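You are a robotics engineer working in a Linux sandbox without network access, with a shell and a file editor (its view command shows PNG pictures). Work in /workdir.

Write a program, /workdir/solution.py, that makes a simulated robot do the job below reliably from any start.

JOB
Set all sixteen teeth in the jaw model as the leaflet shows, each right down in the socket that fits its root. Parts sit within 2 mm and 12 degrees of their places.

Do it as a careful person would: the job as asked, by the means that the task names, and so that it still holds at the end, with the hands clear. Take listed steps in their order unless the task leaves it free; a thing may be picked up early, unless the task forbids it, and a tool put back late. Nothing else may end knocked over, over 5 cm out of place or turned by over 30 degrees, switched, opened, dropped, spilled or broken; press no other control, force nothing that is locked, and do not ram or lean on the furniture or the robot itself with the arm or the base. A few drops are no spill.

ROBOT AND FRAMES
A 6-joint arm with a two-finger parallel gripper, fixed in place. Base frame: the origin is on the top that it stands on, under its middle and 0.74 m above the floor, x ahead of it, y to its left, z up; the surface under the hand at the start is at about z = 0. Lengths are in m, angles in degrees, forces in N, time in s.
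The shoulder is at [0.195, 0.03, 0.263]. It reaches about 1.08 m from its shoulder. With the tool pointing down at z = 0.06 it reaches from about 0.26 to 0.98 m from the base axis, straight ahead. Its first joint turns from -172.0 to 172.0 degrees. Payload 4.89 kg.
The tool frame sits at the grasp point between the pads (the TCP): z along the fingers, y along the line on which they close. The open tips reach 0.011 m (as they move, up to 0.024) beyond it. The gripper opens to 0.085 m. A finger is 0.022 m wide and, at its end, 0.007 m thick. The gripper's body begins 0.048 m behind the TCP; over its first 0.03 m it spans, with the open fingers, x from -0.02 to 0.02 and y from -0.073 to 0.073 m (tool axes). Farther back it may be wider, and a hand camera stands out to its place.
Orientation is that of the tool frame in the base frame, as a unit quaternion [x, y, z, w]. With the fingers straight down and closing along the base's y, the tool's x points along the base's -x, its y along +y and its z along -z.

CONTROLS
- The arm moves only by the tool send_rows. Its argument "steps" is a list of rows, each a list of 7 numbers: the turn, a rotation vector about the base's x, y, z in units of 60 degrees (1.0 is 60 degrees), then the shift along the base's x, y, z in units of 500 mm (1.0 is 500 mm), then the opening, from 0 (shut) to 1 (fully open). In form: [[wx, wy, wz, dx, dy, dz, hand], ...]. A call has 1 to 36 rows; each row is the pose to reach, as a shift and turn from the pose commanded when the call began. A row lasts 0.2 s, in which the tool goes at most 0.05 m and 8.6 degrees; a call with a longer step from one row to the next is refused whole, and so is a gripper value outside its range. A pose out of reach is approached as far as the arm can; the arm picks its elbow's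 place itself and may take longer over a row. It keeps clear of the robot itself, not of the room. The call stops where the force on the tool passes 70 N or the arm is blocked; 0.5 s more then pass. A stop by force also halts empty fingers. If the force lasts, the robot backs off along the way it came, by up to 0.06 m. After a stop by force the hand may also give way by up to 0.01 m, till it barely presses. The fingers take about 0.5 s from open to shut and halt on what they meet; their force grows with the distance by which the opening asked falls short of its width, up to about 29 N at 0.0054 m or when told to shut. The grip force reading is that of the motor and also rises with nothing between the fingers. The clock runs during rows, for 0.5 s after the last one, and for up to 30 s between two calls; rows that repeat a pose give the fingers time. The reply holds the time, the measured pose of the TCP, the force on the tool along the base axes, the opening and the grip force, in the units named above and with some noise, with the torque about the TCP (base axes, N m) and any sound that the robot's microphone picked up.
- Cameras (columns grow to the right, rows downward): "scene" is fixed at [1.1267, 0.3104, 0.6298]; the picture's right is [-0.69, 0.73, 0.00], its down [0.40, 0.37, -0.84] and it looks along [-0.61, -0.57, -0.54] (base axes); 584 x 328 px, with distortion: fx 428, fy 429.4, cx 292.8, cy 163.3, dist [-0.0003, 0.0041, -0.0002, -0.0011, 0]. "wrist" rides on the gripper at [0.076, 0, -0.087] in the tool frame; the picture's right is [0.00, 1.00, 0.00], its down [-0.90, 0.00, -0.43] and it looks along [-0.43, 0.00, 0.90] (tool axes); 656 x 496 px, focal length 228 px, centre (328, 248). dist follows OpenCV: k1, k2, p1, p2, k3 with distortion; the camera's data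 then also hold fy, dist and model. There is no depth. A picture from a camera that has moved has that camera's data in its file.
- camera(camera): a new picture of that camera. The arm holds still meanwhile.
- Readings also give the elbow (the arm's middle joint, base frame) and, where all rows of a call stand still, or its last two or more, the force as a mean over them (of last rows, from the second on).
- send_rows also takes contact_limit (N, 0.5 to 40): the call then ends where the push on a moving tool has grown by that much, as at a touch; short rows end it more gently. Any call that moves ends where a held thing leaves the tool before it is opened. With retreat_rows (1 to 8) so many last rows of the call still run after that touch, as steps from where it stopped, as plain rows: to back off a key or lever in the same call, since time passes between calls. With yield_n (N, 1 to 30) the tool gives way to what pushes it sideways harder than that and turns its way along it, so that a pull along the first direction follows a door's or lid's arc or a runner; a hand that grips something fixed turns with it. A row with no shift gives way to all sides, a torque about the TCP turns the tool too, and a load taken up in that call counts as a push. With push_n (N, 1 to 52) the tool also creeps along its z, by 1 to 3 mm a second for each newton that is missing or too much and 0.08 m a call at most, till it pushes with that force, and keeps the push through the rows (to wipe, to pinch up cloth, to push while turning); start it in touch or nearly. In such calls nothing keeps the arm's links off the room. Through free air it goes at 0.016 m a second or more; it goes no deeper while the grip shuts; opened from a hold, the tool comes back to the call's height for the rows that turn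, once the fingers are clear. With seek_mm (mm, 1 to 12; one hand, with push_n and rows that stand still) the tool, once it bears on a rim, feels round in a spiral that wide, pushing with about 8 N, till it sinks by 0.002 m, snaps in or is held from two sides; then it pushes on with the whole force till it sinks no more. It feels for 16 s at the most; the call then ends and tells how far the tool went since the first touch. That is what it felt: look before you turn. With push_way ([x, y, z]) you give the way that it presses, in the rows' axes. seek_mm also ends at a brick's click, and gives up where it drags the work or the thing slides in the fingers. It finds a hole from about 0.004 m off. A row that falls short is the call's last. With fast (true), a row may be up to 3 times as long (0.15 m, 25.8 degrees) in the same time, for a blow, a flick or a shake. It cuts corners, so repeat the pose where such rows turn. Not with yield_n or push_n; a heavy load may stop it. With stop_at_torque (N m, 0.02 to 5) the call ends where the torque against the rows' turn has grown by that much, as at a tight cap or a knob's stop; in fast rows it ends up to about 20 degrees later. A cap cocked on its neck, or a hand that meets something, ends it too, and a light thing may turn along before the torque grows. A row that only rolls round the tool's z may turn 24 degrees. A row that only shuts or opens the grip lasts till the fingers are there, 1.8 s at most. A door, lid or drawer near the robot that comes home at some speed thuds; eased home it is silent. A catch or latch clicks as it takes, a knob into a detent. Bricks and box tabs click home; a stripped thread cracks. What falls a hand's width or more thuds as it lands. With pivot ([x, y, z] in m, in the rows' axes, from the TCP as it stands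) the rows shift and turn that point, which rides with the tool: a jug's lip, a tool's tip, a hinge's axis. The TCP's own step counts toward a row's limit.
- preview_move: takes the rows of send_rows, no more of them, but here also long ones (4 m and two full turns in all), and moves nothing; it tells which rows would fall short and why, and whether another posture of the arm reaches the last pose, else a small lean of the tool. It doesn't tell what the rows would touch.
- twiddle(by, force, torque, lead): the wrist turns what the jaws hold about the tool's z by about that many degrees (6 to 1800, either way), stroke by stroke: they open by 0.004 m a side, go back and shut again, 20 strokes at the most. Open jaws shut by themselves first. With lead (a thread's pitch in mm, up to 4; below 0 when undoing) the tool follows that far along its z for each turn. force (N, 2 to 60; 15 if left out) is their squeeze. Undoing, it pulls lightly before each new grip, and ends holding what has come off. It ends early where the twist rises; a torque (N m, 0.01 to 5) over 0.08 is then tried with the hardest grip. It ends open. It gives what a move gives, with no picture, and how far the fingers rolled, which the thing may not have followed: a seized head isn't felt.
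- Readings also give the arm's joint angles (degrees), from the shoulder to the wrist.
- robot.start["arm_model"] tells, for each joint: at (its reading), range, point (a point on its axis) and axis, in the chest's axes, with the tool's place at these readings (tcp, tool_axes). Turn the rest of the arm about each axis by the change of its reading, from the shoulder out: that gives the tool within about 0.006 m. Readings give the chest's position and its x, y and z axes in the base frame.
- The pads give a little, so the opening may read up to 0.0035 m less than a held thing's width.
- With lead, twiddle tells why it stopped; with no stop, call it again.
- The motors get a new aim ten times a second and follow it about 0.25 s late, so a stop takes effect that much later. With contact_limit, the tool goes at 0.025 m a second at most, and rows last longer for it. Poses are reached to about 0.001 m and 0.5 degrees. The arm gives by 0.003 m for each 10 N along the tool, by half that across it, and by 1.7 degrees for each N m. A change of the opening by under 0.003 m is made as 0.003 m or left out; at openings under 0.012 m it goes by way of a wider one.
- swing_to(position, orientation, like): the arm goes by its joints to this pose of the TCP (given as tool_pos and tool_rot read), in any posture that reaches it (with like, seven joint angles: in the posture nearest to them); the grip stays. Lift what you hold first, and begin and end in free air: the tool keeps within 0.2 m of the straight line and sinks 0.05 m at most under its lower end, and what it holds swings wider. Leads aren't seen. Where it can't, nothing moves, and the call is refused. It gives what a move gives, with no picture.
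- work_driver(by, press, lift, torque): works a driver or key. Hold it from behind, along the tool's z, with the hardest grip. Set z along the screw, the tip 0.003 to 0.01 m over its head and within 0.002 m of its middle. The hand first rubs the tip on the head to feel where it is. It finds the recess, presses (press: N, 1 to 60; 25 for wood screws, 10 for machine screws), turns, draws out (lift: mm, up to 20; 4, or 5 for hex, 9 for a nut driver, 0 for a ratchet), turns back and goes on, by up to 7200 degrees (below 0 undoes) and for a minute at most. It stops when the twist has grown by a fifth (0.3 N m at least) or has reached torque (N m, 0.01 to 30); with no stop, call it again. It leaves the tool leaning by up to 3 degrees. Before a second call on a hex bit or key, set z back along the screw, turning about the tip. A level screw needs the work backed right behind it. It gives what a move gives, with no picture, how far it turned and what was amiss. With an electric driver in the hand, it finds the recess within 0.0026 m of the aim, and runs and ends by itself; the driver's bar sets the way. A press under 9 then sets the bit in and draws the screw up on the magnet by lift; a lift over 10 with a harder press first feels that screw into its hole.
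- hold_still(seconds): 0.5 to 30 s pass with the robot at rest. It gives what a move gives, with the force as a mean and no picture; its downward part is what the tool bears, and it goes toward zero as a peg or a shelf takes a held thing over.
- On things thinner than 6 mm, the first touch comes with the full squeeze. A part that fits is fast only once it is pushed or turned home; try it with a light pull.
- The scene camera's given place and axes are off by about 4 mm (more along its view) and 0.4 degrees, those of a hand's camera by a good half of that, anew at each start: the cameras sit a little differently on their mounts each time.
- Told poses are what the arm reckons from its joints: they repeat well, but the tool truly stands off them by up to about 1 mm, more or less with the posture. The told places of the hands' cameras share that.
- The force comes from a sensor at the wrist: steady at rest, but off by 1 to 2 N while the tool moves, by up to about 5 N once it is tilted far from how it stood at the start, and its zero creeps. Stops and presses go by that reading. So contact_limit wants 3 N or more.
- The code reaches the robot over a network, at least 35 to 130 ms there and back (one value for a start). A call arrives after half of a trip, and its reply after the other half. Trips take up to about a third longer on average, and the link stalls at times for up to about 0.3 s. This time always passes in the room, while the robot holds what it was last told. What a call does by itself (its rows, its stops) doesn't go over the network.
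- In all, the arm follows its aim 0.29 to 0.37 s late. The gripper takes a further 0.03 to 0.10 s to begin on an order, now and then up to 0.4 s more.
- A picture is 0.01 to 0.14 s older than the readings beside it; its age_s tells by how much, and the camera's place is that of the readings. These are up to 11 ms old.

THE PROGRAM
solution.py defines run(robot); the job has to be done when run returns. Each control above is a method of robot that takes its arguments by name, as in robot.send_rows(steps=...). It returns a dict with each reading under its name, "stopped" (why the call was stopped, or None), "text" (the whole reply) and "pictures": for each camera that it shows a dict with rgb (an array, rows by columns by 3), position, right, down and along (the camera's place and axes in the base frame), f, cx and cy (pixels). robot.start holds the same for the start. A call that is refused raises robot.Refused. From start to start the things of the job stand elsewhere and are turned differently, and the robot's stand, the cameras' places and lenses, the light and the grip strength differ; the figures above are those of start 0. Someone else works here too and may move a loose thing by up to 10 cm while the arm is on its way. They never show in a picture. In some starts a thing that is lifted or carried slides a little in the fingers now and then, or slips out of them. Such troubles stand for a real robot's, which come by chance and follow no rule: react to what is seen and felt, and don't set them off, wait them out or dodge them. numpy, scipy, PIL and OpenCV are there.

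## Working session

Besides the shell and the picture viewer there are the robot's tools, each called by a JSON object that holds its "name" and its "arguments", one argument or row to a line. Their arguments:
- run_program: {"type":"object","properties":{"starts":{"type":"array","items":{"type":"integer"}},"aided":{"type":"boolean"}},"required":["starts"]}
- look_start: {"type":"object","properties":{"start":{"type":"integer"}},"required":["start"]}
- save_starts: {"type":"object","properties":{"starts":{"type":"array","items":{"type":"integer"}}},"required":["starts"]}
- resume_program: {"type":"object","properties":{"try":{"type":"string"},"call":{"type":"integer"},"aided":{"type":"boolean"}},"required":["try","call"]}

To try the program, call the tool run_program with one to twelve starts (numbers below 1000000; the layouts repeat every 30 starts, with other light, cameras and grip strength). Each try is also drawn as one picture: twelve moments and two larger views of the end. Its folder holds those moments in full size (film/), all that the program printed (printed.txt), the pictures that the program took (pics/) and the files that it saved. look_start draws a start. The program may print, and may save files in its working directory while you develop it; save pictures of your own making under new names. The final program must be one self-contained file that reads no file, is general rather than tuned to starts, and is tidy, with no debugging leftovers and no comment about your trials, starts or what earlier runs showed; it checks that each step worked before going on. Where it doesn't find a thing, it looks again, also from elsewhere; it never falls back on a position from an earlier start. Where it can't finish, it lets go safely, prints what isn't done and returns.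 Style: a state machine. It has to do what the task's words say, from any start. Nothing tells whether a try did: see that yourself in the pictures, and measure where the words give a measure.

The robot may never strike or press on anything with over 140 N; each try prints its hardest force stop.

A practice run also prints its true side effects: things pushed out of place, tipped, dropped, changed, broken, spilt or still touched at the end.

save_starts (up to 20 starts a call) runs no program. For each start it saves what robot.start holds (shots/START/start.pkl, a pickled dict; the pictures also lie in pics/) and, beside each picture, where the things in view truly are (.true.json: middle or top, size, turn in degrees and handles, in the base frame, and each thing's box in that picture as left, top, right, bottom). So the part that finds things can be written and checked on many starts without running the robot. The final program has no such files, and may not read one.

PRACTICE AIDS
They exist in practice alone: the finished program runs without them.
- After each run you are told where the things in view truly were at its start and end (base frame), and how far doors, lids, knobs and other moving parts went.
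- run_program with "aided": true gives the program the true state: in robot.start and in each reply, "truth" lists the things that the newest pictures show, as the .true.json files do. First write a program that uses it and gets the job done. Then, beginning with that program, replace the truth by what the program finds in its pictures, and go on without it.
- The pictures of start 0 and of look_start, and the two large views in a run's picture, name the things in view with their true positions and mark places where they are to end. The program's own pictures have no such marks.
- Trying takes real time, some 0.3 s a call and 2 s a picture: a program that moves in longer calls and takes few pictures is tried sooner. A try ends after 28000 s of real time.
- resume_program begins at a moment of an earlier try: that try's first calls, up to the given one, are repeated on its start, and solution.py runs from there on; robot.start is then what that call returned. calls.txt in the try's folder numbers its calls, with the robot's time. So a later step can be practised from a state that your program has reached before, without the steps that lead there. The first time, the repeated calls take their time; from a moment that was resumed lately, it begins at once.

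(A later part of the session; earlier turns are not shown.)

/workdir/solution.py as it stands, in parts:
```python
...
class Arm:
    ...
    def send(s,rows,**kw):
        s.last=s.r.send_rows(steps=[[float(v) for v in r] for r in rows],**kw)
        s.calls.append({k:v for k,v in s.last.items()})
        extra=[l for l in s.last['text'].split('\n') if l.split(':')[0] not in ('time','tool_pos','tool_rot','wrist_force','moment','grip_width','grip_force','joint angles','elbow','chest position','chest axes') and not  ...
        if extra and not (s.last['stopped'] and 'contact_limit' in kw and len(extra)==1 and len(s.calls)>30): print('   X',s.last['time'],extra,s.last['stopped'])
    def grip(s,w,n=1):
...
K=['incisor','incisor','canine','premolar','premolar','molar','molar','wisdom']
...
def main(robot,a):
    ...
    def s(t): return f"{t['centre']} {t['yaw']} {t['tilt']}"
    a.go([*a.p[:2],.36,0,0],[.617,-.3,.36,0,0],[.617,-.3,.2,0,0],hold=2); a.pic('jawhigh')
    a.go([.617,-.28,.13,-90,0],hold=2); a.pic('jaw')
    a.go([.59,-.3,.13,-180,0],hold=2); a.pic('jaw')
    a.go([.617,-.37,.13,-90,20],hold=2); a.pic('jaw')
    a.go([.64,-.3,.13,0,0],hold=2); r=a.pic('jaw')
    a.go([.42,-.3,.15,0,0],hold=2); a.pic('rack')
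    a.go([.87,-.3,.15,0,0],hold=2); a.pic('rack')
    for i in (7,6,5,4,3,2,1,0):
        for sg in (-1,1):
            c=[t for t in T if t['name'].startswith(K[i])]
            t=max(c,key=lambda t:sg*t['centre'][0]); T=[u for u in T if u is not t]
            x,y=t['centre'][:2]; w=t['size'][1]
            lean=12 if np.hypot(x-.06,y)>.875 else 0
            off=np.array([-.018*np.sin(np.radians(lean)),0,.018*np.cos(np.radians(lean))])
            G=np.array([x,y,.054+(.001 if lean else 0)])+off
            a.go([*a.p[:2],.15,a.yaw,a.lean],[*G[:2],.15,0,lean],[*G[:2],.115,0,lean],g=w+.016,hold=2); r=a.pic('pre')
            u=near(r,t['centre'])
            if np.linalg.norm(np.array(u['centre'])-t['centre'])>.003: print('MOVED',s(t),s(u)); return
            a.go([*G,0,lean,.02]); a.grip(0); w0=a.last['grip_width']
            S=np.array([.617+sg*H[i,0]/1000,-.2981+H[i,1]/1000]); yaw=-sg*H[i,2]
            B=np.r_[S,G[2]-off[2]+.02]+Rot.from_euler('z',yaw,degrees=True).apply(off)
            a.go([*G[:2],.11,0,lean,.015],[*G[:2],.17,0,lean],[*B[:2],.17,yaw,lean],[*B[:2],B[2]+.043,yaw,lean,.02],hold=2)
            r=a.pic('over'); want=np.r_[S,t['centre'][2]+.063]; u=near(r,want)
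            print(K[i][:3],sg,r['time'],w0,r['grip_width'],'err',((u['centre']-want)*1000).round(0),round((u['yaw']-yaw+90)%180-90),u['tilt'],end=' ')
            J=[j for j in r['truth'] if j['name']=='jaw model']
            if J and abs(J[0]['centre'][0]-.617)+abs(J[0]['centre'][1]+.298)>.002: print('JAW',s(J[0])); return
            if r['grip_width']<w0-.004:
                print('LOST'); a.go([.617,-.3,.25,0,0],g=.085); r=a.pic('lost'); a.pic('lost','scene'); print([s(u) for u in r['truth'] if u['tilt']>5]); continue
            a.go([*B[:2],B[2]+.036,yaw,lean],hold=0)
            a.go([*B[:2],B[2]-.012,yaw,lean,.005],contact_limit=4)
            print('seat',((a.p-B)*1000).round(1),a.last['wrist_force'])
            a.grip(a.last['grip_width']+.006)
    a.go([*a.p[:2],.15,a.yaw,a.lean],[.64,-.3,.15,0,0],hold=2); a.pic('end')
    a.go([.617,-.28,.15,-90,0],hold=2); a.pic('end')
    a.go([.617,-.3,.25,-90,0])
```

{"name": "run_program", "arguments": {
  "starts": [1,2,3,4],
  "aided": true
}}

```text
start 1: the program crashed; ended at 203 s after 113 calls; force stops 0; side effects: none; picture: runs/008_start1/film.png
truly, at the start (base frame, m): molar tooth middle [0.9, -0.201, 0.041], turned 180.0 degrees; incisor tooth middle [0.824, -0.201, 0.044], turned -180.0 degrees; premolar tooth middle [0.9, -0.267, 0.042], turned -180.0 degrees; wisdom tooth middle [0.824, -0.267, 0.043], turned -180.0 degrees; canine tooth middle [0.9, -0.333, 0.045], turned -180.0 degrees; molar tooth middle [0.824, -0.333, 0.041], turned -180.0 degrees; incisor tooth middle [0.9, -0.399, 0.044], turned -180.0 degrees; premolar tooth middle [0.824, -0.399, 0.042], turned -180.0 degrees; premolar tooth middle [0.41, -0.201, 0.042], turned 180.0 degrees; molar tooth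 middle [0.334, -0.201, 0.041], turned -180.0 degrees; wisdom tooth middle [0.41, -0.267, 0.043], turned 180.0 degrees; incisor tooth middle [0.41, -0.333, 0.044], turned 180.0 degrees; molar tooth middle [0.41, -0.399, 0.041], turned -180.0 degrees; premolar tooth middle [0.334, -0.399, 0.042], turned 180.0 degrees; jaw model middle [0.617, -0.298, 0.037], turned -180.0 degrees; tooth board middle [0.617, -0.3, 0.023], turned -180.0 degrees
truly, at the end (base frame, m): molar tooth middle [0.698, -0.334, 0.061], turned 101.0 degrees; incisor tooth middle [0.824, -0.201, 0.044], turned 180.0 degrees; premolar tooth middle [0.682, -0.273, 0.062], turned 111.0 degrees; wisdom tooth middle [0.703, -0.366, 0.063], turned 98.0 degrees; canine tooth middle [0.575, -0.235, 0.065], turned -134.0 degrees; molar tooth middle [0.69, -0.301, 0.061], turned 105.0 degrees; incisor tooth middle [0.9, -0.399, 0.044], turned -180.0 degrees; premolar tooth middle [0.672, -0.252, 0.062], turned 120.0 degrees; premolar tooth middle [0.562, -0.253, 0.062], turned -120.0 degrees; molar tooth middle [0.536, -0.335, 0.061], turned -101.0 degrees; wisdom tooth middle [0.531, -0.366, 0.063], turned -98.0 degrees; incisor tooth middle [0.334, -0.267, 0.044], turned 180.0 degrees; canine tooth middle [0.334, -0.333, 0.045], turned 180.0 degrees; molar tooth middle [0.544, -0.301, 0.061], turned -104.0 degrees; premolar tooth middle [0.552, -0.273, 0.062], turned -111.0 degrees; jaw model middle [0.617, -0.298, 0.037], turned -180.0 degrees
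 98.7 ['mean force: [-0.35, 0.09, 0.73]'] None
   X 103.4 ['mean force: [0.09, -0.05, 0.2]'] None
mol -1 103.4 0.03 0.03 err [-1.  0. -0.] 0 1 seat [ 0.4  0.1 -0.5] [0.0, -0.3, 1.4]
   X 108.2 ['mean force: [-0.09, -0.44, 0.71]'] None
   X 112.1 ['mean force: [0.16, -0.11, -0.01]'] None
   X 115.5 ['mean force: [0.03, 0.22, 2.01]'] None
   X 120.2 ['mean force: [0.18, -0.18, 0.27]'] None
mol 1 120.2 0.0308 0.0308 err [ 1.  0. -2.] 0 0 seat [-0.2  0.2  0.6] [-0.2, 0.0, 1.6]
   X 124.9 ['mean force: [-0.51, 0.03, 1.0]'] None
   X 128.9 ['mean force: [-0.03, -0.37, 0.43]'] None
   X 131.7 ['mean force: [0.22, 0.29, 1.15]'] None
   X 136.2 ['mean force: [0.07, -0.26, 0.18]'] None
pre -1 136.2 0.0244 0.0244 err [ 1.  0. -0.] 0 0 seat [-0.   0.   0.2] [0.1, 0.2, 1.6]
   X 141.0 ['mean force: [0.02, 0.05, 0.79]'] None
   X 144.7 ['mean force: [-0.38, -0.53, 0.32]'] None
   X 147.5 ['mean force: [-0.72, -0.3, 1.13]'] None
   X 152.0 ['mean force: [0.27, -0.64, 0.41]'] None
pre 1 152.0 0.0244 0.0244 err [-1.  0. -0.] 0 0 seat [-0.2  0.1 -0.3] [0.3, 0.0, 1.5]
   X 156.8 ['mean force: [0.17, -0.26, 0.71]'] None
   X 160.5 ['mean force: [0.54, -0.47, 0.42]'] None
   X 163.3 ['mean force: [0.09, -0.13, 1.01]'] None
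   X 167.6 ['mean force: [-0.02, -0.06, 0.47]'] None
pre -1 167.6 0.0244 0.0244 err [ 0. -1. -0.] 1 0 seat [ 0.  -0.  -0.6] [0.0, 0.2, 1.4]
   X 172.4 ['mean force: [-0.16, 0.13, 0.98]'] None
   X 175.9 ['mean force: [0.23, -0.22, 0.69]'] None
   X 178.7 ['mean force: [0.12, 0.01, 1.26]'] None
   X 183.0 ['mean force: [0.27, -0.38, 0.41]'] None
pre 1 183.0 0.0244 0.0244 err [ 1. -1. -0.] 0 0 seat [-0.4  0.2 -0.2] [0.6, 0.1, 1.8]
   X 187.8 ['mean force: [0.56, 0.0, 0.89]'] None
   X 191.3 ['mean force: [-0.04, -0.65, 0.53]'] None
   X 194.1 ['mean force: [-0.17, -0.28, 1.17]'] None
   X 198.2 ['mean force: [-0.21, 0.13, 0.39]'] None
can -1 198.2 0.0216 0.0216 err [-0.  0. -1.] 0 0 seat [ 0.3 -0.4  0.1] [-0.1, 0.3, 1.4]
   X 202.9 ['mean force: [-0.27, -0.07, 0.76]'] None
Traceback (most recent call last):
  File "solution.py", line 41, in run
    try: main(robot,a)
         ~~~~^^^^^^^^^
  File "solution.py", line 60, in main
    t=max(c,key=lambda t:sg*t['centre'][0]); T=[u for u in T if u is not t]
ValueError: max() iterable argument is empty

start 2: the program ran to its end; ended at 280 s after 163 calls; force stops 0; side effects: none; picture: runs/008_start2/film.png
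truly, at the start (base frame, m): molar tooth middle [0.9, -0.201, 0.041], turned 180.0 degrees; incisor tooth middle [0.824, -0.201, 0.044], turned -180.0 degrees; premolar tooth middle [0.9, -0.267, 0.042], turned -180.0 degrees; wisdom tooth middle [0.824, -0.267, 0.043], turned -180.0 degrees; canine tooth middle [0.9, -0.333, 0.045], turned -180.0 degrees; molar tooth middle [0.824, -0.333, 0.041], turned -180.0 degrees; incisor tooth middle [0.9, -0.399, 0.044], turned -180.0 degrees; premolar tooth middle [0.824, -0.399, 0.042], turned -180.0 degrees; premolar tooth middle [0.41, -0.201, 0.042], turned 180.0 degrees; molar tooth middle [0.334, -0.201, 0.041], turned -180.0 degrees; wisdom tooth middle [0.41, -0.267, 0.043], turned 180.0 degrees; incisor tooth middle [0.334, -0.267, 0.044], turned -180.0 degrees; incisor tooth middle [0.41, -0.333, 0.044], turned 180.0 degrees; canine tooth middle [0.334, -0.333, 0.045], turned -180.0 degrees; molar tooth middle [0.41, -0.399, 0.041], turned -180.0 degrees; premolar tooth middle [0.334, -0.399, 0.042], turned 180.0 degrees
truly, at the end (base frame, m): molar tooth middle [0.698, -0.335, 0.061], turned 101.0 degrees; incisor tooth middle [0.626, -0.215, 0.064], turned 169.0 degrees; premolar tooth middle [0.682, -0.273, 0.062], turned 111.0 degrees; wisdom tooth middle [0.703, -0.366, 0.063], turned 98.0 degrees; canine tooth middle [0.66, -0.234, 0.065], turned 134.0 degrees; molar tooth middle [0.691, -0.301, 0.061], turned 104.0 degrees; incisor tooth middle [0.644, -0.222, 0.064], turned 150.0 degrees; premolar tooth middle [0.673, -0.253, 0.062], turned 119.0 degrees; premolar tooth middle [0.562, -0.253, 0.062], turned -119.0 degrees; molar tooth middle [0.536, -0.335, 0.061], turned -101.0 degrees; wisdom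 tooth middle [0.531, -0.366, 0.063], turned -98.0 degrees; incisor tooth middle [0.591, -0.222, 0.064], turned -149.0 degrees; incisor tooth middle [0.607, -0.215, 0.064], turned -169.0 degrees; canine tooth middle [0.575, -0.235, 0.065], turned -133.0 degrees; molar tooth middle [0.544, -0.301, 0.061], turned -105.0 degrees; premolar tooth middle [0.553, -0.273, 0.062], turned -111.0 degrees
ce: [-0.13, -0.02, -0.58]'] None
   X 159.0 ['mean force: [0.34, -0.63, -0.96]'] None
   X 161.8 ['mean force: [-0.24, 0.04, 0.23]'] None
   X 166.1 ['mean force: [0.12, -0.39, -0.32]'] None
pre -1 166.1 0.0244 0.0244 err [-1. -1. -0.] 0 1 seat [0.4 0.4 0. ] [0.4, 0.5, 0.6]
   X 170.8 ['mean force: [0.35, 0.02, -0.43]'] None
   X 174.3 ['mean force: [0.72, -0.13, -1.0]'] None
   X 177.2 ['mean force: [-0.09, 0.09, -0.23]'] None
   X 181.5 ['mean force: [0.41, 0.28, -1.1]'] None
pre 1 181.5 0.0244 0.0244 err [ 1. -1. -1.] 0 0 seat [0.2 0.3 0.2] [-0.3, 0.0, 0.1]
   X 186.2 ['mean force: [-0.09, 0.2, -0.36]'] None
   X 189.7 ['mean force: [0.02, 0.07, -0.79]'] None
   X 192.5 ['mean force: [0.36, -0.08, -0.35]'] None
   X 196.4 ['mean force: [0.24, -0.05, -1.0]'] None
can -1 196.4 0.022 0.022 err [-0. -1.  0.] 0 0 seat [ 0.2 -0.1 -0.9] [-0.1, 0.1, -0.1]
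   X 201.3 ['mean force: [-0.12, 0.02, -0.45]'] None
   X 204.6 ['mean force: [0.06, -0.07, -0.45]'] None
   X 207.4 ['mean force: [-0.05, -0.17, 0.51]'] None
   X 211.3 ['mean force: [0.13, 0.06, -0.06]'] None
can 1 211.3 0.0216 0.0216 err [-1. -1.  0.] 0 1 seat [-0.3  0.  -0.8] [0.0, 0.3, 1.1]
   X 216.1 ['mean force: [0.17, 0.29, 0.28]'] None
   X 219.4 ['mean force: [0.39, -0.27, -0.64]'] None
   X 222.2 ['mean force: [0.17, 0.52, 0.53]'] None
   X 225.9 ['mean force: [0.07, -0.26, -0.75]'] None
inc -1 225.9 0.0168 0.0168 err [-1. -0. -1.] 0 0 seat [-0.   0.2  0.3] [0.0, 0.5, 0.5]
   X 230.6 ['mean force: [0.0, 0.48, 0.28]'] None
   X 233.9 ['mean force: [0.28, -0.26, 0.04]'] None
   X 236.7 ['mean force: [-0.26, 0.25, 0.2]'] None
   X 240.6 ['mean force: [-0.28, -0.43, -0.14]'] None
inc 1 240.6 0.0172 0.0172 err [-0. -1. -1.] 0 0 seat [ 0.3 -0.5  7. ] [-0.3, 0.4, 0.0]
   X 245.1 ['mean force: [-0.2, 0.09, -0.05]'] None
   X 248.0 ['mean force: [-0.41, -0.28, -0.56]'] None
   X 250.8 ['mean force: [0.03, 0.37, -0.13]'] None
   X 254.5 ['mean force: [0.01, 0.0, -0.83]'] None
inc -1 254.5 0.0168 0.0168 err [ 0. -1.  0.] -1 1 seat [ 0.1 -0.   0. ] [0.3, 0.0, -0.2]
   X 259.2 ['mean force: [-0.17, 0.06, -0.54]'] None
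   X 262.0 ['mean force: [0.37, -0.21, -0.73]'] None
   X 264.8 ['mean force: [0.13, -0.03, 0.23]'] None
   X 268.3 ['mean force: [-0.21, 0.1, -0.41]'] None
inc 1 268.3 0.0172 0.0172 err [ 1.  0. -1.] 1 0 seat [-0.   0.4  0.2] [0.2, -0.3, 1.2]
   X 273.1 ['mean force: [0.09, -0.09, 0.07]'] None
   X 275.0 ['mean force: [0.42, 0.03, -0.59]'] None
   X 278.6 ['mean force: [0.06, 0.22, -1.16]'] None

start 3: the program ran to its end; ended at 286 s after 163 calls; force stops 0; side effects: none; picture: runs/008_start3/film.png
truly, at the start (base frame, m): molar tooth middle [0.9, -0.201, 0.041], turned 180.0 degrees; incisor tooth middle [0.824, -0.201, 0.044], turned -180.0 degrees; premolar tooth middle [0.9, -0.267, 0.042], turned -180.0 degrees; wisdom tooth middle [0.824, -0.267, 0.043], turned -180.0 degrees; canine tooth middle [0.9, -0.333, 0.045], turned -180.0 degrees; molar tooth middle [0.824, -0.333, 0.041], turned -180.0 degrees; incisor tooth middle [0.9, -0.399, 0.044], turned -180.0 degrees; premolar tooth middle [0.824, -0.399, 0.042], turned -180.0 degrees; premolar tooth middle [0.41, -0.201, 0.042], turned 180.0 degrees; molar tooth middle [0.334, -0.201, 0.041], turned -180.0 degrees; wisdom tooth middle [0.41, -0.267, 0.043], turned 180.0 degrees; incisor tooth middle [0.334, -0.267, 0.044], turned -180.0 degrees; incisor tooth middle [0.41, -0.333, 0.044], turned 180.0 degrees; canine tooth middle [0.334, -0.333, 0.045], turned -180.0 degrees; molar tooth middle [0.41, -0.399, 0.041], turned -180.0 degrees; premolar tooth middle [0.334, -0.399, 0.042], turned 180.0 degrees
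truly, at the end (base frame, m): molar tooth middle [0.698, -0.335, 0.061], turned 101.0 degrees; incisor tooth middle [0.626, -0.215, 0.064], turned 169.0 degrees; premolar tooth middle [0.682, -0.273, 0.062], turned 111.0 degrees; wisdom tooth middle [0.703, -0.366, 0.063], turned 99.0 degrees; canine tooth middle [0.659, -0.235, 0.065], turned 134.0 degrees; molar tooth middle [0.69, -0.301, 0.061], turned 105.0 degrees; incisor tooth middle [0.643, -0.222, 0.064], turned 149.0 degrees; premolar tooth middle [0.672, -0.252, 0.062], turned 119.0 degrees; premolar tooth middle [0.562, -0.253, 0.062], turned -120.0 degrees; molar tooth middle [0.536, -0.334, 0.061], turned -101.0 degrees; wisdom tooth middle [0.531, -0.365, 0.063], turned -98.0 degrees; incisor tooth middle [0.59, -0.221, 0.064], turned -150.0 degrees; incisor tooth middle [0.607, -0.215, 0.064], turned -169.0 degrees; canine tooth middle [0.575, -0.234, 0.065], turned -133.0 degrees; molar tooth middle [0.543, -0.3, 0.061], turned -104.0 degrees; premolar tooth middle [0.552, -0.273, 0.062], turned -111.0 degrees
, 0.9, 1.3]
   X 158.9 ['mean force: [0.07, 1.07, 0.14]'] None
   X 162.6 ['mean force: [0.23, 0.18, -0.26]'] None
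   X 165.5 ['mean force: [0.2, 0.55, 0.62]'] None
   X 169.9 ['mean force: [0.31, 0.54, -0.12]'] None
pre -1 169.9 0.0244 0.0244 err [-1.  0. -0.] 0 1 seat [ 0.4 -0.4 -0.3] [0.7, 0.3, 0.9]
   X 174.7 ['mean force: [0.33, 0.49, 0.38]'] None
   X 178.3 ['mean force: [0.45, 0.41, -0.13]'] None
   X 181.1 ['mean force: [-0.33, 0.69, 0.81]'] None
   X 185.5 ['mean force: [0.14, 0.46, -0.01]'] None
pre 1 185.5 0.0244 0.0244 err [-0. -1. -0.] -1 0 seat [0.2 0.5 9.2] [0.4, 0.7, -0.9]
   X 190.0 ['mean force: [-0.1, 0.7, -0.65]'] None
   X 193.6 ['mean force: [-0.04, 0.42, -0.12]'] None
   X 196.4 ['mean force: [-0.26, 0.76, 0.37]'] None
   X 200.4 ['mean force: [0.13, 0.27, -0.56]'] None
can -1 200.4 0.022 0.022 err [-1.  0. -1.] 0 0 seat [ 0.3 -0.5  0. ] [0.4, 0.5, 1.1]
   X 205.3 ['mean force: [-0.16, 0.6, 0.01]'] None
   X 208.7 ['mean force: [0.33, 0.82, 0.33]'] None
   X 211.6 ['mean force: [-0.13, 1.04, 0.78]'] None
   X 215.5 ['mean force: [-0.01, 1.13, 0.01]'] None
can 1 215.5 0.022 0.022 err [-1. -1. -1.] 0 0 seat [0.1 0.1 0.5] [0.3, 0.9, 1.6]
   X 220.3 ['mean force: [0.0, 1.12, 0.64]'] None
   X 223.7 ['mean force: [0.03, 0.19, -0.22]'] None
   X 226.7 ['mean force: [-0.05, 0.28, 0.3]'] None
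   X 230.4 ['mean force: [0.02, 0.2, -0.26]'] None
inc -1 230.4 0.0168 0.0168 err [-1. -0. -1.] -1 0 seat [-0.1 -0.2  7. ] [1.8, 1.4, -1.2]
   X 234.9 ['mean force: [0.31, 0.71, -0.64]'] None
   X 238.3 ['mean force: [0.1, 0.9, 0.32]'] None
   X 241.2 ['mean force: [-0.1, 1.33, 0.53]'] None
   X 245.2 ['mean force: [-0.09, 1.11, 0.12]'] None
inc 1 245.2 0.0171 0.0171 err [-1. -0. -1.] 1 1 seat [ 0.6 -0.2  0.2] [0.0, 1.0, 1.1]
   X 250.1 ['mean force: [-0.22, 1.0, 0.29]'] None
   X 253.1 ['mean force: [-0.17, 0.09, -0.25]'] None
   X 256.1 ['mean force: [-0.14, 0.51, 0.28]'] None
   X 259.9 ['mean force: [0.04, 0.38, -0.22]'] None
inc -1 259.9 0.0168 0.0168 err [ 0.  0. -1.] 0 1 seat [ 0.2 -0.4 -0.2] [-0.1, 0.7, 1.2]
   X 264.7 ['mean force: [-0.19, 0.32, 0.3]'] None
   X 267.5 ['mean force: [0.02, 0.37, -0.12]'] None
   X 270.4 ['mean force: [-0.51, 0.33, 0.55]'] None
   X 273.9 ['mean force: [-0.13, 0.2, -0.1]'] None
inc 1 273.9 0.0168 0.0168 err [-0.  0. -1.] 1 0 seat [ 0.2 -0.2 -0.2] [0.4, -0.1, 1.1]
   X 278.8 ['mean force: [0.19, 0.0, 0.24]'] None
   X 280.8 ['mean force: [-0.1, 0.03, -0.11]'] None
   X 284.5 ['mean force: [0.1, 0.26, -0.4]'] None

start 4: the program ran to its end; ended at 275 s after 163 calls; force stops 0; side effects: none; picture: runs/008_start4/film.png
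truly, at the start (base frame, m): molar tooth middle [0.9, -0.201, 0.041], turned 180.0 degrees; incisor tooth middle [0.824, -0.201, 0.044], turned -180.0 degrees; premolar tooth middle [0.9, -0.267, 0.042], turned -180.0 degrees; wisdom tooth middle [0.824, -0.267, 0.043], turned -180.0 degrees; canine tooth middle [0.9, -0.333, 0.045], turned -180.0 degrees; molar tooth middle [0.824, -0.333, 0.041], turned -180.0 degrees; incisor tooth middle [0.9, -0.399, 0.044], turned -180.0 degrees; premolar tooth middle [0.824, -0.399, 0.042], turned -180.0 degrees; premolar tooth middle [0.41, -0.201, 0.042], turned 180.0 degrees; molar tooth middle [0.334, -0.201, 0.041], turned -180.0 degrees; wisdom tooth middle [0.41, -0.267, 0.043], turned 180.0 degrees; incisor tooth middle [0.334, -0.267, 0.044], turned -180.0 degrees; incisor tooth middle [0.41, -0.333, 0.044], turned 180.0 degrees; canine tooth middle [0.334, -0.333, 0.045], turned -180.0 degrees; molar tooth middle [0.41, -0.399, 0.041], turned -180.0 degrees; premolar tooth middle [0.334, -0.399, 0.042], turned 180.0 degrees
truly, at the end (base frame, m): molar tooth middle [0.698, -0.334, 0.061], turned 101.0 degrees; incisor tooth middle [0.626, -0.215, 0.064], turned 170.0 degrees; premolar tooth middle [0.682, -0.273, 0.062], turned 111.0 degrees; wisdom tooth middle [0.704, -0.365, 0.063], turned 99.0 degrees; canine tooth middle [0.659, -0.234, 0.065], turned 134.0 degrees; molar tooth middle [0.69, -0.3, 0.061], turned 105.0 degrees; incisor tooth middle [0.644, -0.221, 0.064], turned 150.0 degrees; premolar tooth middle [0.672, -0.253, 0.062], turned 120.0 degrees; premolar tooth middle [0.561, -0.252, 0.062], turned -120.0 degrees; molar tooth middle [0.537, -0.335, 0.061], turned -101.0 degrees; wisdom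 tooth middle [0.531, -0.366, 0.063], turned -98.0 degrees; incisor tooth middle [0.591, -0.222, 0.064], turned -150.0 degrees; incisor tooth middle [0.608, -0.215, 0.064], turned -169.0 degrees; canine tooth middle [0.575, -0.234, 0.065], turned -133.0 degrees; molar tooth middle [0.544, -0.301, 0.061], turned -104.0 degrees; premolar tooth middle [0.552, -0.273, 0.062], turned -111.0 degrees
52.5 ['mean force: [0.34, 0.0, -0.01]'] None
   X 156.2 ['mean force: [0.55, -0.34, 0.01]'] None
   X 159.1 ['mean force: [0.51, 0.05, 0.24]'] None
   X 163.4 ['mean force: [0.66, -0.07, -0.16]'] None
pre -1 163.4 0.0244 0.0244 err [ 0.  0. -0.] 0 1 seat [ 0.3  0.2 -0.6] [0.2, 0.2, 0.9]
   X 168.4 ['mean force: [0.38, 0.1, 0.3]'] None
   X 172.1 ['mean force: [0.58, -0.14, 0.07]'] None
   X 174.8 ['mean force: [0.09, -0.2, 0.56]'] None
   X 179.1 ['mean force: [0.57, -0.12, 0.11]'] None
pre 1 179.1 0.0244 0.0244 err [ 1. -1. -0.] 0 0 seat [-0.1 -0.  -0.1] [0.4, -0.2, 1.4]
   X 183.6 ['mean force: [0.15, -0.17, 0.43]'] None
   X 187.1 ['mean force: [0.29, -0.56, -0.08]'] None
   X 189.8 ['mean force: [-0.01, 0.08, 0.69]'] None
   X 193.7 ['mean force: [0.43, -0.21, -0.26]'] None
can -1 193.7 0.022 0.022 err [-1. -1. -1.] 0 0 seat [ 0.6  0.1 -0.1] [0.4, 0.0, 1.3]
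   X 198.3 ['mean force: [-0.08, -0.1, 0.48]'] None
   X 201.6 ['mean force: [0.61, -0.04, 0.18]'] None
   X 204.2 ['mean force: [-0.21, 0.3, 1.75]'] None
   X 208.1 ['mean force: [0.47, 0.07, -0.15]'] None
can 1 208.1 0.022 0.022 err [ 1.  0. -2.] 0 0 seat [-0.1 -0.1  0.5] [0.1, 0.2, 1.1]
   X 212.7 ['mean force: [0.15, 0.31, 0.19]'] None
   X 215.9 ['mean force: [0.36, -0.76, -0.17]'] None
   X 218.6 ['mean force: [-0.02, -0.25, 0.6]'] None
   X 222.3 ['mean force: [0.27, -0.05, -0.26]'] None
inc -1 222.3 0.0168 0.0168 err [ 1. -0. -1.] 0 1 seat [-0.1 -0.2  4.8] [0.3, -0.2, -0.2]
   X 226.7 ['mean force: [0.3, -0.38, -0.06]'] None
   X 230.0 ['mean force: [0.34, -0.26, 0.18]'] None
   X 232.7 ['mean force: [0.09, 0.08, 1.09]'] None
   X 236.6 ['mean force: [0.45, 0.24, 0.06]'] None
inc 1 236.6 0.0168 0.0168 err [-0. -0. -1.] 0 1 seat [ 0.4 -0.5  0.5] [0.7, -0.1, 0.9]
   X 241.1 ['mean force: [0.54, 0.04, 0.47]'] None
   X 244.0 ['mean force: [0.66, -0.57, -0.19]'] None
   X 246.6 ['mean force: [0.2, 0.0, 0.7]'] None
   X 250.3 ['mean force: [0.8, -0.38, -0.36]'] None
inc -1 250.3 0.0168 0.0168 err [-1. -1. -1.] 0 1 seat [ 0.1  0.7 -0.2] [0.3, -0.1, 0.8]
   X 254.9 ['mean force: [0.28, -0.16, 0.33]'] None
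   X 257.6 ['mean force: [0.92, -0.53, -0.08]'] None
   X 260.3 ['mean force: [0.38, 0.13, 0.68]'] None
   X 263.8 ['mean force: [0.59, -0.28, -0.21]'] None
inc 1 263.8 0.0172 0.0172 err [-1.  0. -1.] 1 0 seat [ 0.6 -0.   0.1] [0.6, -0.5, 1.7]
   X 268.3 ['mean force: [0.54, -0.27, 0.52]'] None
   X 270.2 ['mean force: [0.55, -0.74, 0.03]'] None
   X 273.8 ['mean force: [0.65, -0.33, 0.05]'] None
```

```bash
cd /workdir
for s in 1 2 3 4; do stat -c '%y' runs/008_start$s/solution.py runs/008_start$s/log.pkl | cut -c12-19 | tr '\n' ' '; echo; grep -v "mean force: \[[^]]*\]'\] None" runs/008_start$s/printed.txt | grep -E "err|X|LOST" | awk '{printf "%s\n",$0}' | cut -c1-75 | head -8; done; python3 -c "
import pickle
C=pickle.load(open('runs/008_start3/calls.pkl','rb'))
for c in C[8:15]: print(c['stopped'],c['tool_pos'],[ (t['name'][:3],t['centre']) for t in c['truth'] if t['name'].startswith('wis')],[l for l in c['text'].split('\n')[11:]])
"
```

```text
21:02:46 21:07:34 
wis -1 36.3 0.0264 0.0264 err [-0. -0.  0.] 0 0    X 39.9 ["stopped in row 
wis 1 53.1 0.0268 0.0268 err [ 0. -0. -1.] 0 1    X 56.8 ["stopped in row 1
mol -1 69.6 0.03 0.03 err [-0.  0. -0.] 0 0    X 73.2 ["stopped in row 10: 
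mol 1 86.5 0.0304 0.0304 err [ 0. -1. -0.] 0 0 seat [ 0.3 -0.1  0.5] [0.1, 
mol -1 103.4 0.03 0.03 err [-1.  0. -0.] 0 1 seat [ 0.4  0.1 -0.5] [0.0, -0
mol 1 120.2 0.0308 0.0308 err [ 1.  0. -2.] 0 0 seat [-0.2  0.2  0.6] [-0.2
pre -1 136.2 0.0244 0.0244 err [ 1.  0. -0.] 0 0 seat [-0.   0.   0.2] [0.1
pre 1 152.0 0.0244 0.0244 err [-1.  0. -0.] 0 0 seat [-0.2  0.1 -0.3] [0.3,
21:02:47 21:09:48 
wis -1 36.3 0.026 0.026 err [ 1. -0.  1.] 0 1    X 40.0 ["stopped in row 10
wis 1 52.5 0.0268 0.0268 err [ 0. -1. -1.] 0 1    X 56.1 ["stopped in row 9
mol -1 69.3 0.0304 0.0304 err [-0. -2. -1.] 1 1    X 72.5 ["stopped in row 
mol 1 85.0 0.0308 0.0308 err [ 0. -1. -2.] 0 1 seat [0.4 0.1 0.5] [1.1, -0.
mol -1 101.8 0.03 0.03 err [-1. -1. -0.] 0 1 seat [ 0.  -0.1 -0.4] [1.3, 0.
mol 1 118.7 0.0304 0.0304 err [ 1. -1. -1.] -1 0 seat [-0.   0.4 -0.1] [0.2
pre -1 134.7 0.0244 0.0244 err [-0.  0. -1.] 1 1 seat [ 0.2 -0.1  0.4] [0.1
pre 1 150.5 0.0244 0.0244 err [-1.  0. -1.] 0 0 seat [ 0.1 -0.   0.5] [0.3,
21:02:47 21:10:03 
wis -1 37.0 0.0264 0.0264 err [-1.  1.  0.] 0 1    X 40.7 ["stopped in row 
wis 1 54.2 0.0264 0.0264 err [-1. -0.  0.] 1 0    X 57.4 ["stopped in row 8
mol -1 70.9 0.0299 0.0299 err [-0.  1. -1.] 0 0    X 74.6 ["stopped in row 
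mol 1 88.1 0.0304 0.0304 err [-1. -1. -1.] 0 1 seat [ 0.4 -0.1  0.3] [0.4, 
mol -1 105.3 0.0299 0.0299 err [-1.  0. -1.] 1 0 seat [ 0.1 -0.6 -0.2] [0.1
mol 1 121.7 0.0304 0.0304 err [-0. -1. -1.] -1 0 seat [-0.   0.5  0.1] [0.0
pre -1 138.0 0.0244 0.0244 err [-1.  0. -1.] 0 1 seat [ 0.3 -0.4  0.7] [0.7
pre 1 154.0 0.0244 0.0244 err [-1. -1. -0.] 0 0 seat [ 0.4  0.3 -0. ] [0.5,
21:02:47 21:09:43 
wis -1 34.8 0.0268 0.0268 err [-0.  1. -1.] 0 0    X 38.2 ["stopped in row 
wis 1 50.6 0.0268 0.0268 err [ 0. -0. -2.] 1 0    X 54.0 ["stopped in row 1
mol -1 67.2 0.03 0.03 err [-0.  0. -0.] 0 0    X 70.8 ["stopped in row 10: 
mol 1 83.8 0.03 0.03 err [ 0.  0. -1.] 0 0 seat [ 0.2  0.1 -0.2] [-0.1, -0.
mol -1 100.3 0.03 0.03 err [ 0.  0. -0.] 0 0 seat [ 0.2 -0.3 -0.5] [0.6, -0
mol 1 116.8 0.0308 0.0308 err [-0.  0. -1.] 0 0 seat [ 0.1 -0.3  0.6] [0.3,
pre -1 132.4 0.0244 0.0244 err [-0.  1. -0.] 0 0 seat [-0.  -0.2  0.1] [0.4
pre 1 147.9 0.0244 0.0244 err [ 1.  0. -0.] 0 2 seat [ 0.1 -0.1 -0.1] [0.6,
None [0.4104, -0.2673, 0.0716] [('wis', [0.824, -0.267, 0.043]), ('wis', [0.41, -0.267, 0.043])] ['chest axes: [[1.0, 0.0, 0.0], [0.0, 1.0, 0.0], [0.0, 0.0, 1.0]]']
None [0.4104, -0.2673, 0.0717] [('wis', [0.824, -0.267, 0.043]), ('wis', [0.41, -0.267, 0.043])] ['chest position: [-0.0002, -0.0, 0.263]', 'chest axes: [[1.0, 0.0, 0.0], [0.0, 1.0, 0.0], [0.0, 0.0, 1.0]]']
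None [0.5307, -0.3661, 0.1351] [('wis', [0.824, -0.267, 0.043]), ('wis', [0.53, -0.365, 0.106])] ['chest position: [-0.0002, -0.0, 0.263]', 'chest axes: [[1.0, 0.0, 0.0], [0.0, 1.0, 0.0], [0.0, 0.0, 1.0]]']
None [0.5312, -0.3656, 0.1284] [('wis', [0.824, -0.267, 0.043]), ('wis', [0.53, -0.365, 0.099])] ['chest axes: [[1.0, 0.0, 0.0], [0.0, 1.0, 0.0], [0.0, 0.0, 1.0]]']
stopped in row 10: the force on the tool changed by as much as was asked; the commanded pose now lies on the row's line, as far along as the tool got [0.5312, -0.3657, 0.0916] [('wis', [0.824, -0.267, 0.043]), ('wis', [0.531, -0.365, 0.063])] ['chest axes: [[1.0, 0.0, 0.0], [0.0, 1.0, 0.0], [0.0, 0.0, 1.0]]', "stopped in row 10: the force on the tool changed by as much as was asked; the commanded pose now lies on the row's line, as far along as the tool got"]
None [0.5312, -0.3657, 0.0916] [('wis', [0.824, -0.267, 0.043]), ('wis', [0.531, -0.365, 0.063])] ['chest position: [-0.0002, -0.0, 0.263]', 'chest axes: [[1.0, 0.0, 0.0], [0.0, 1.0, 0.0], [0.0, 0.0, 1.0]]']
None [0.8238, -0.2666, 0.1152] [('wis', [0.824, -0.267, 0.043]), ('wis', [0.531, -0.365, 0.063])] ['chest position: [-0.0002, -0.0, 0.263]', 'chest axes: [[1.0, 0.0, 0.0], [0.0, 1.0, 0.0], [0.0, 0.0, 1.0]]']
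```

```bash
cd /workdir; python3 - <<'E'
s=open('solution.py').read()
s=s.replace("if extra and not (s.last['stopped'] and 'contact_limit' in kw and len(extra)==1 and len(s.calls)>30): print('   X',s.last['time'],extra,s.last['stopped'])",
"extra=[l for l in extra if not l.startswith('mean force') and 'as much as was asked' not in l]\n        if extra: print('   X',s.last['time'],extra)")
s=s.replace("""    for i in (7,6""","""    T=[t for _,r in a.log[-2:] for t in r['truth'] if t['name'].endswith('tooth')]
    T=list({tuple(np.round(t['centre'],2)):t for t in T}.values())
    F=open('notes.txt','w')
    if len(T)!=16: print('teeth',len(T))
    for i in (7,6""")
s=s.replace("u['tilt'],end=' ')","u['tilt'],end=' ',file=F)\n            if np.abs(u['centre']-want).max()>.0026 or u['tilt']>2: print('SLID',K[i],r['time'],w0,r['grip_width'],((u['centre']-want)*1000).round(0),u['tilt'])")
s=s.replace("a.last['wrist_force'])\n","a.last['wrist_force'],file=F,flush=True)\n")
open('solution.py','w').write(s)
E
cp solution.py aided_base.py; grep -n "file=F" solution.py | wc -l
```

```text
2
```

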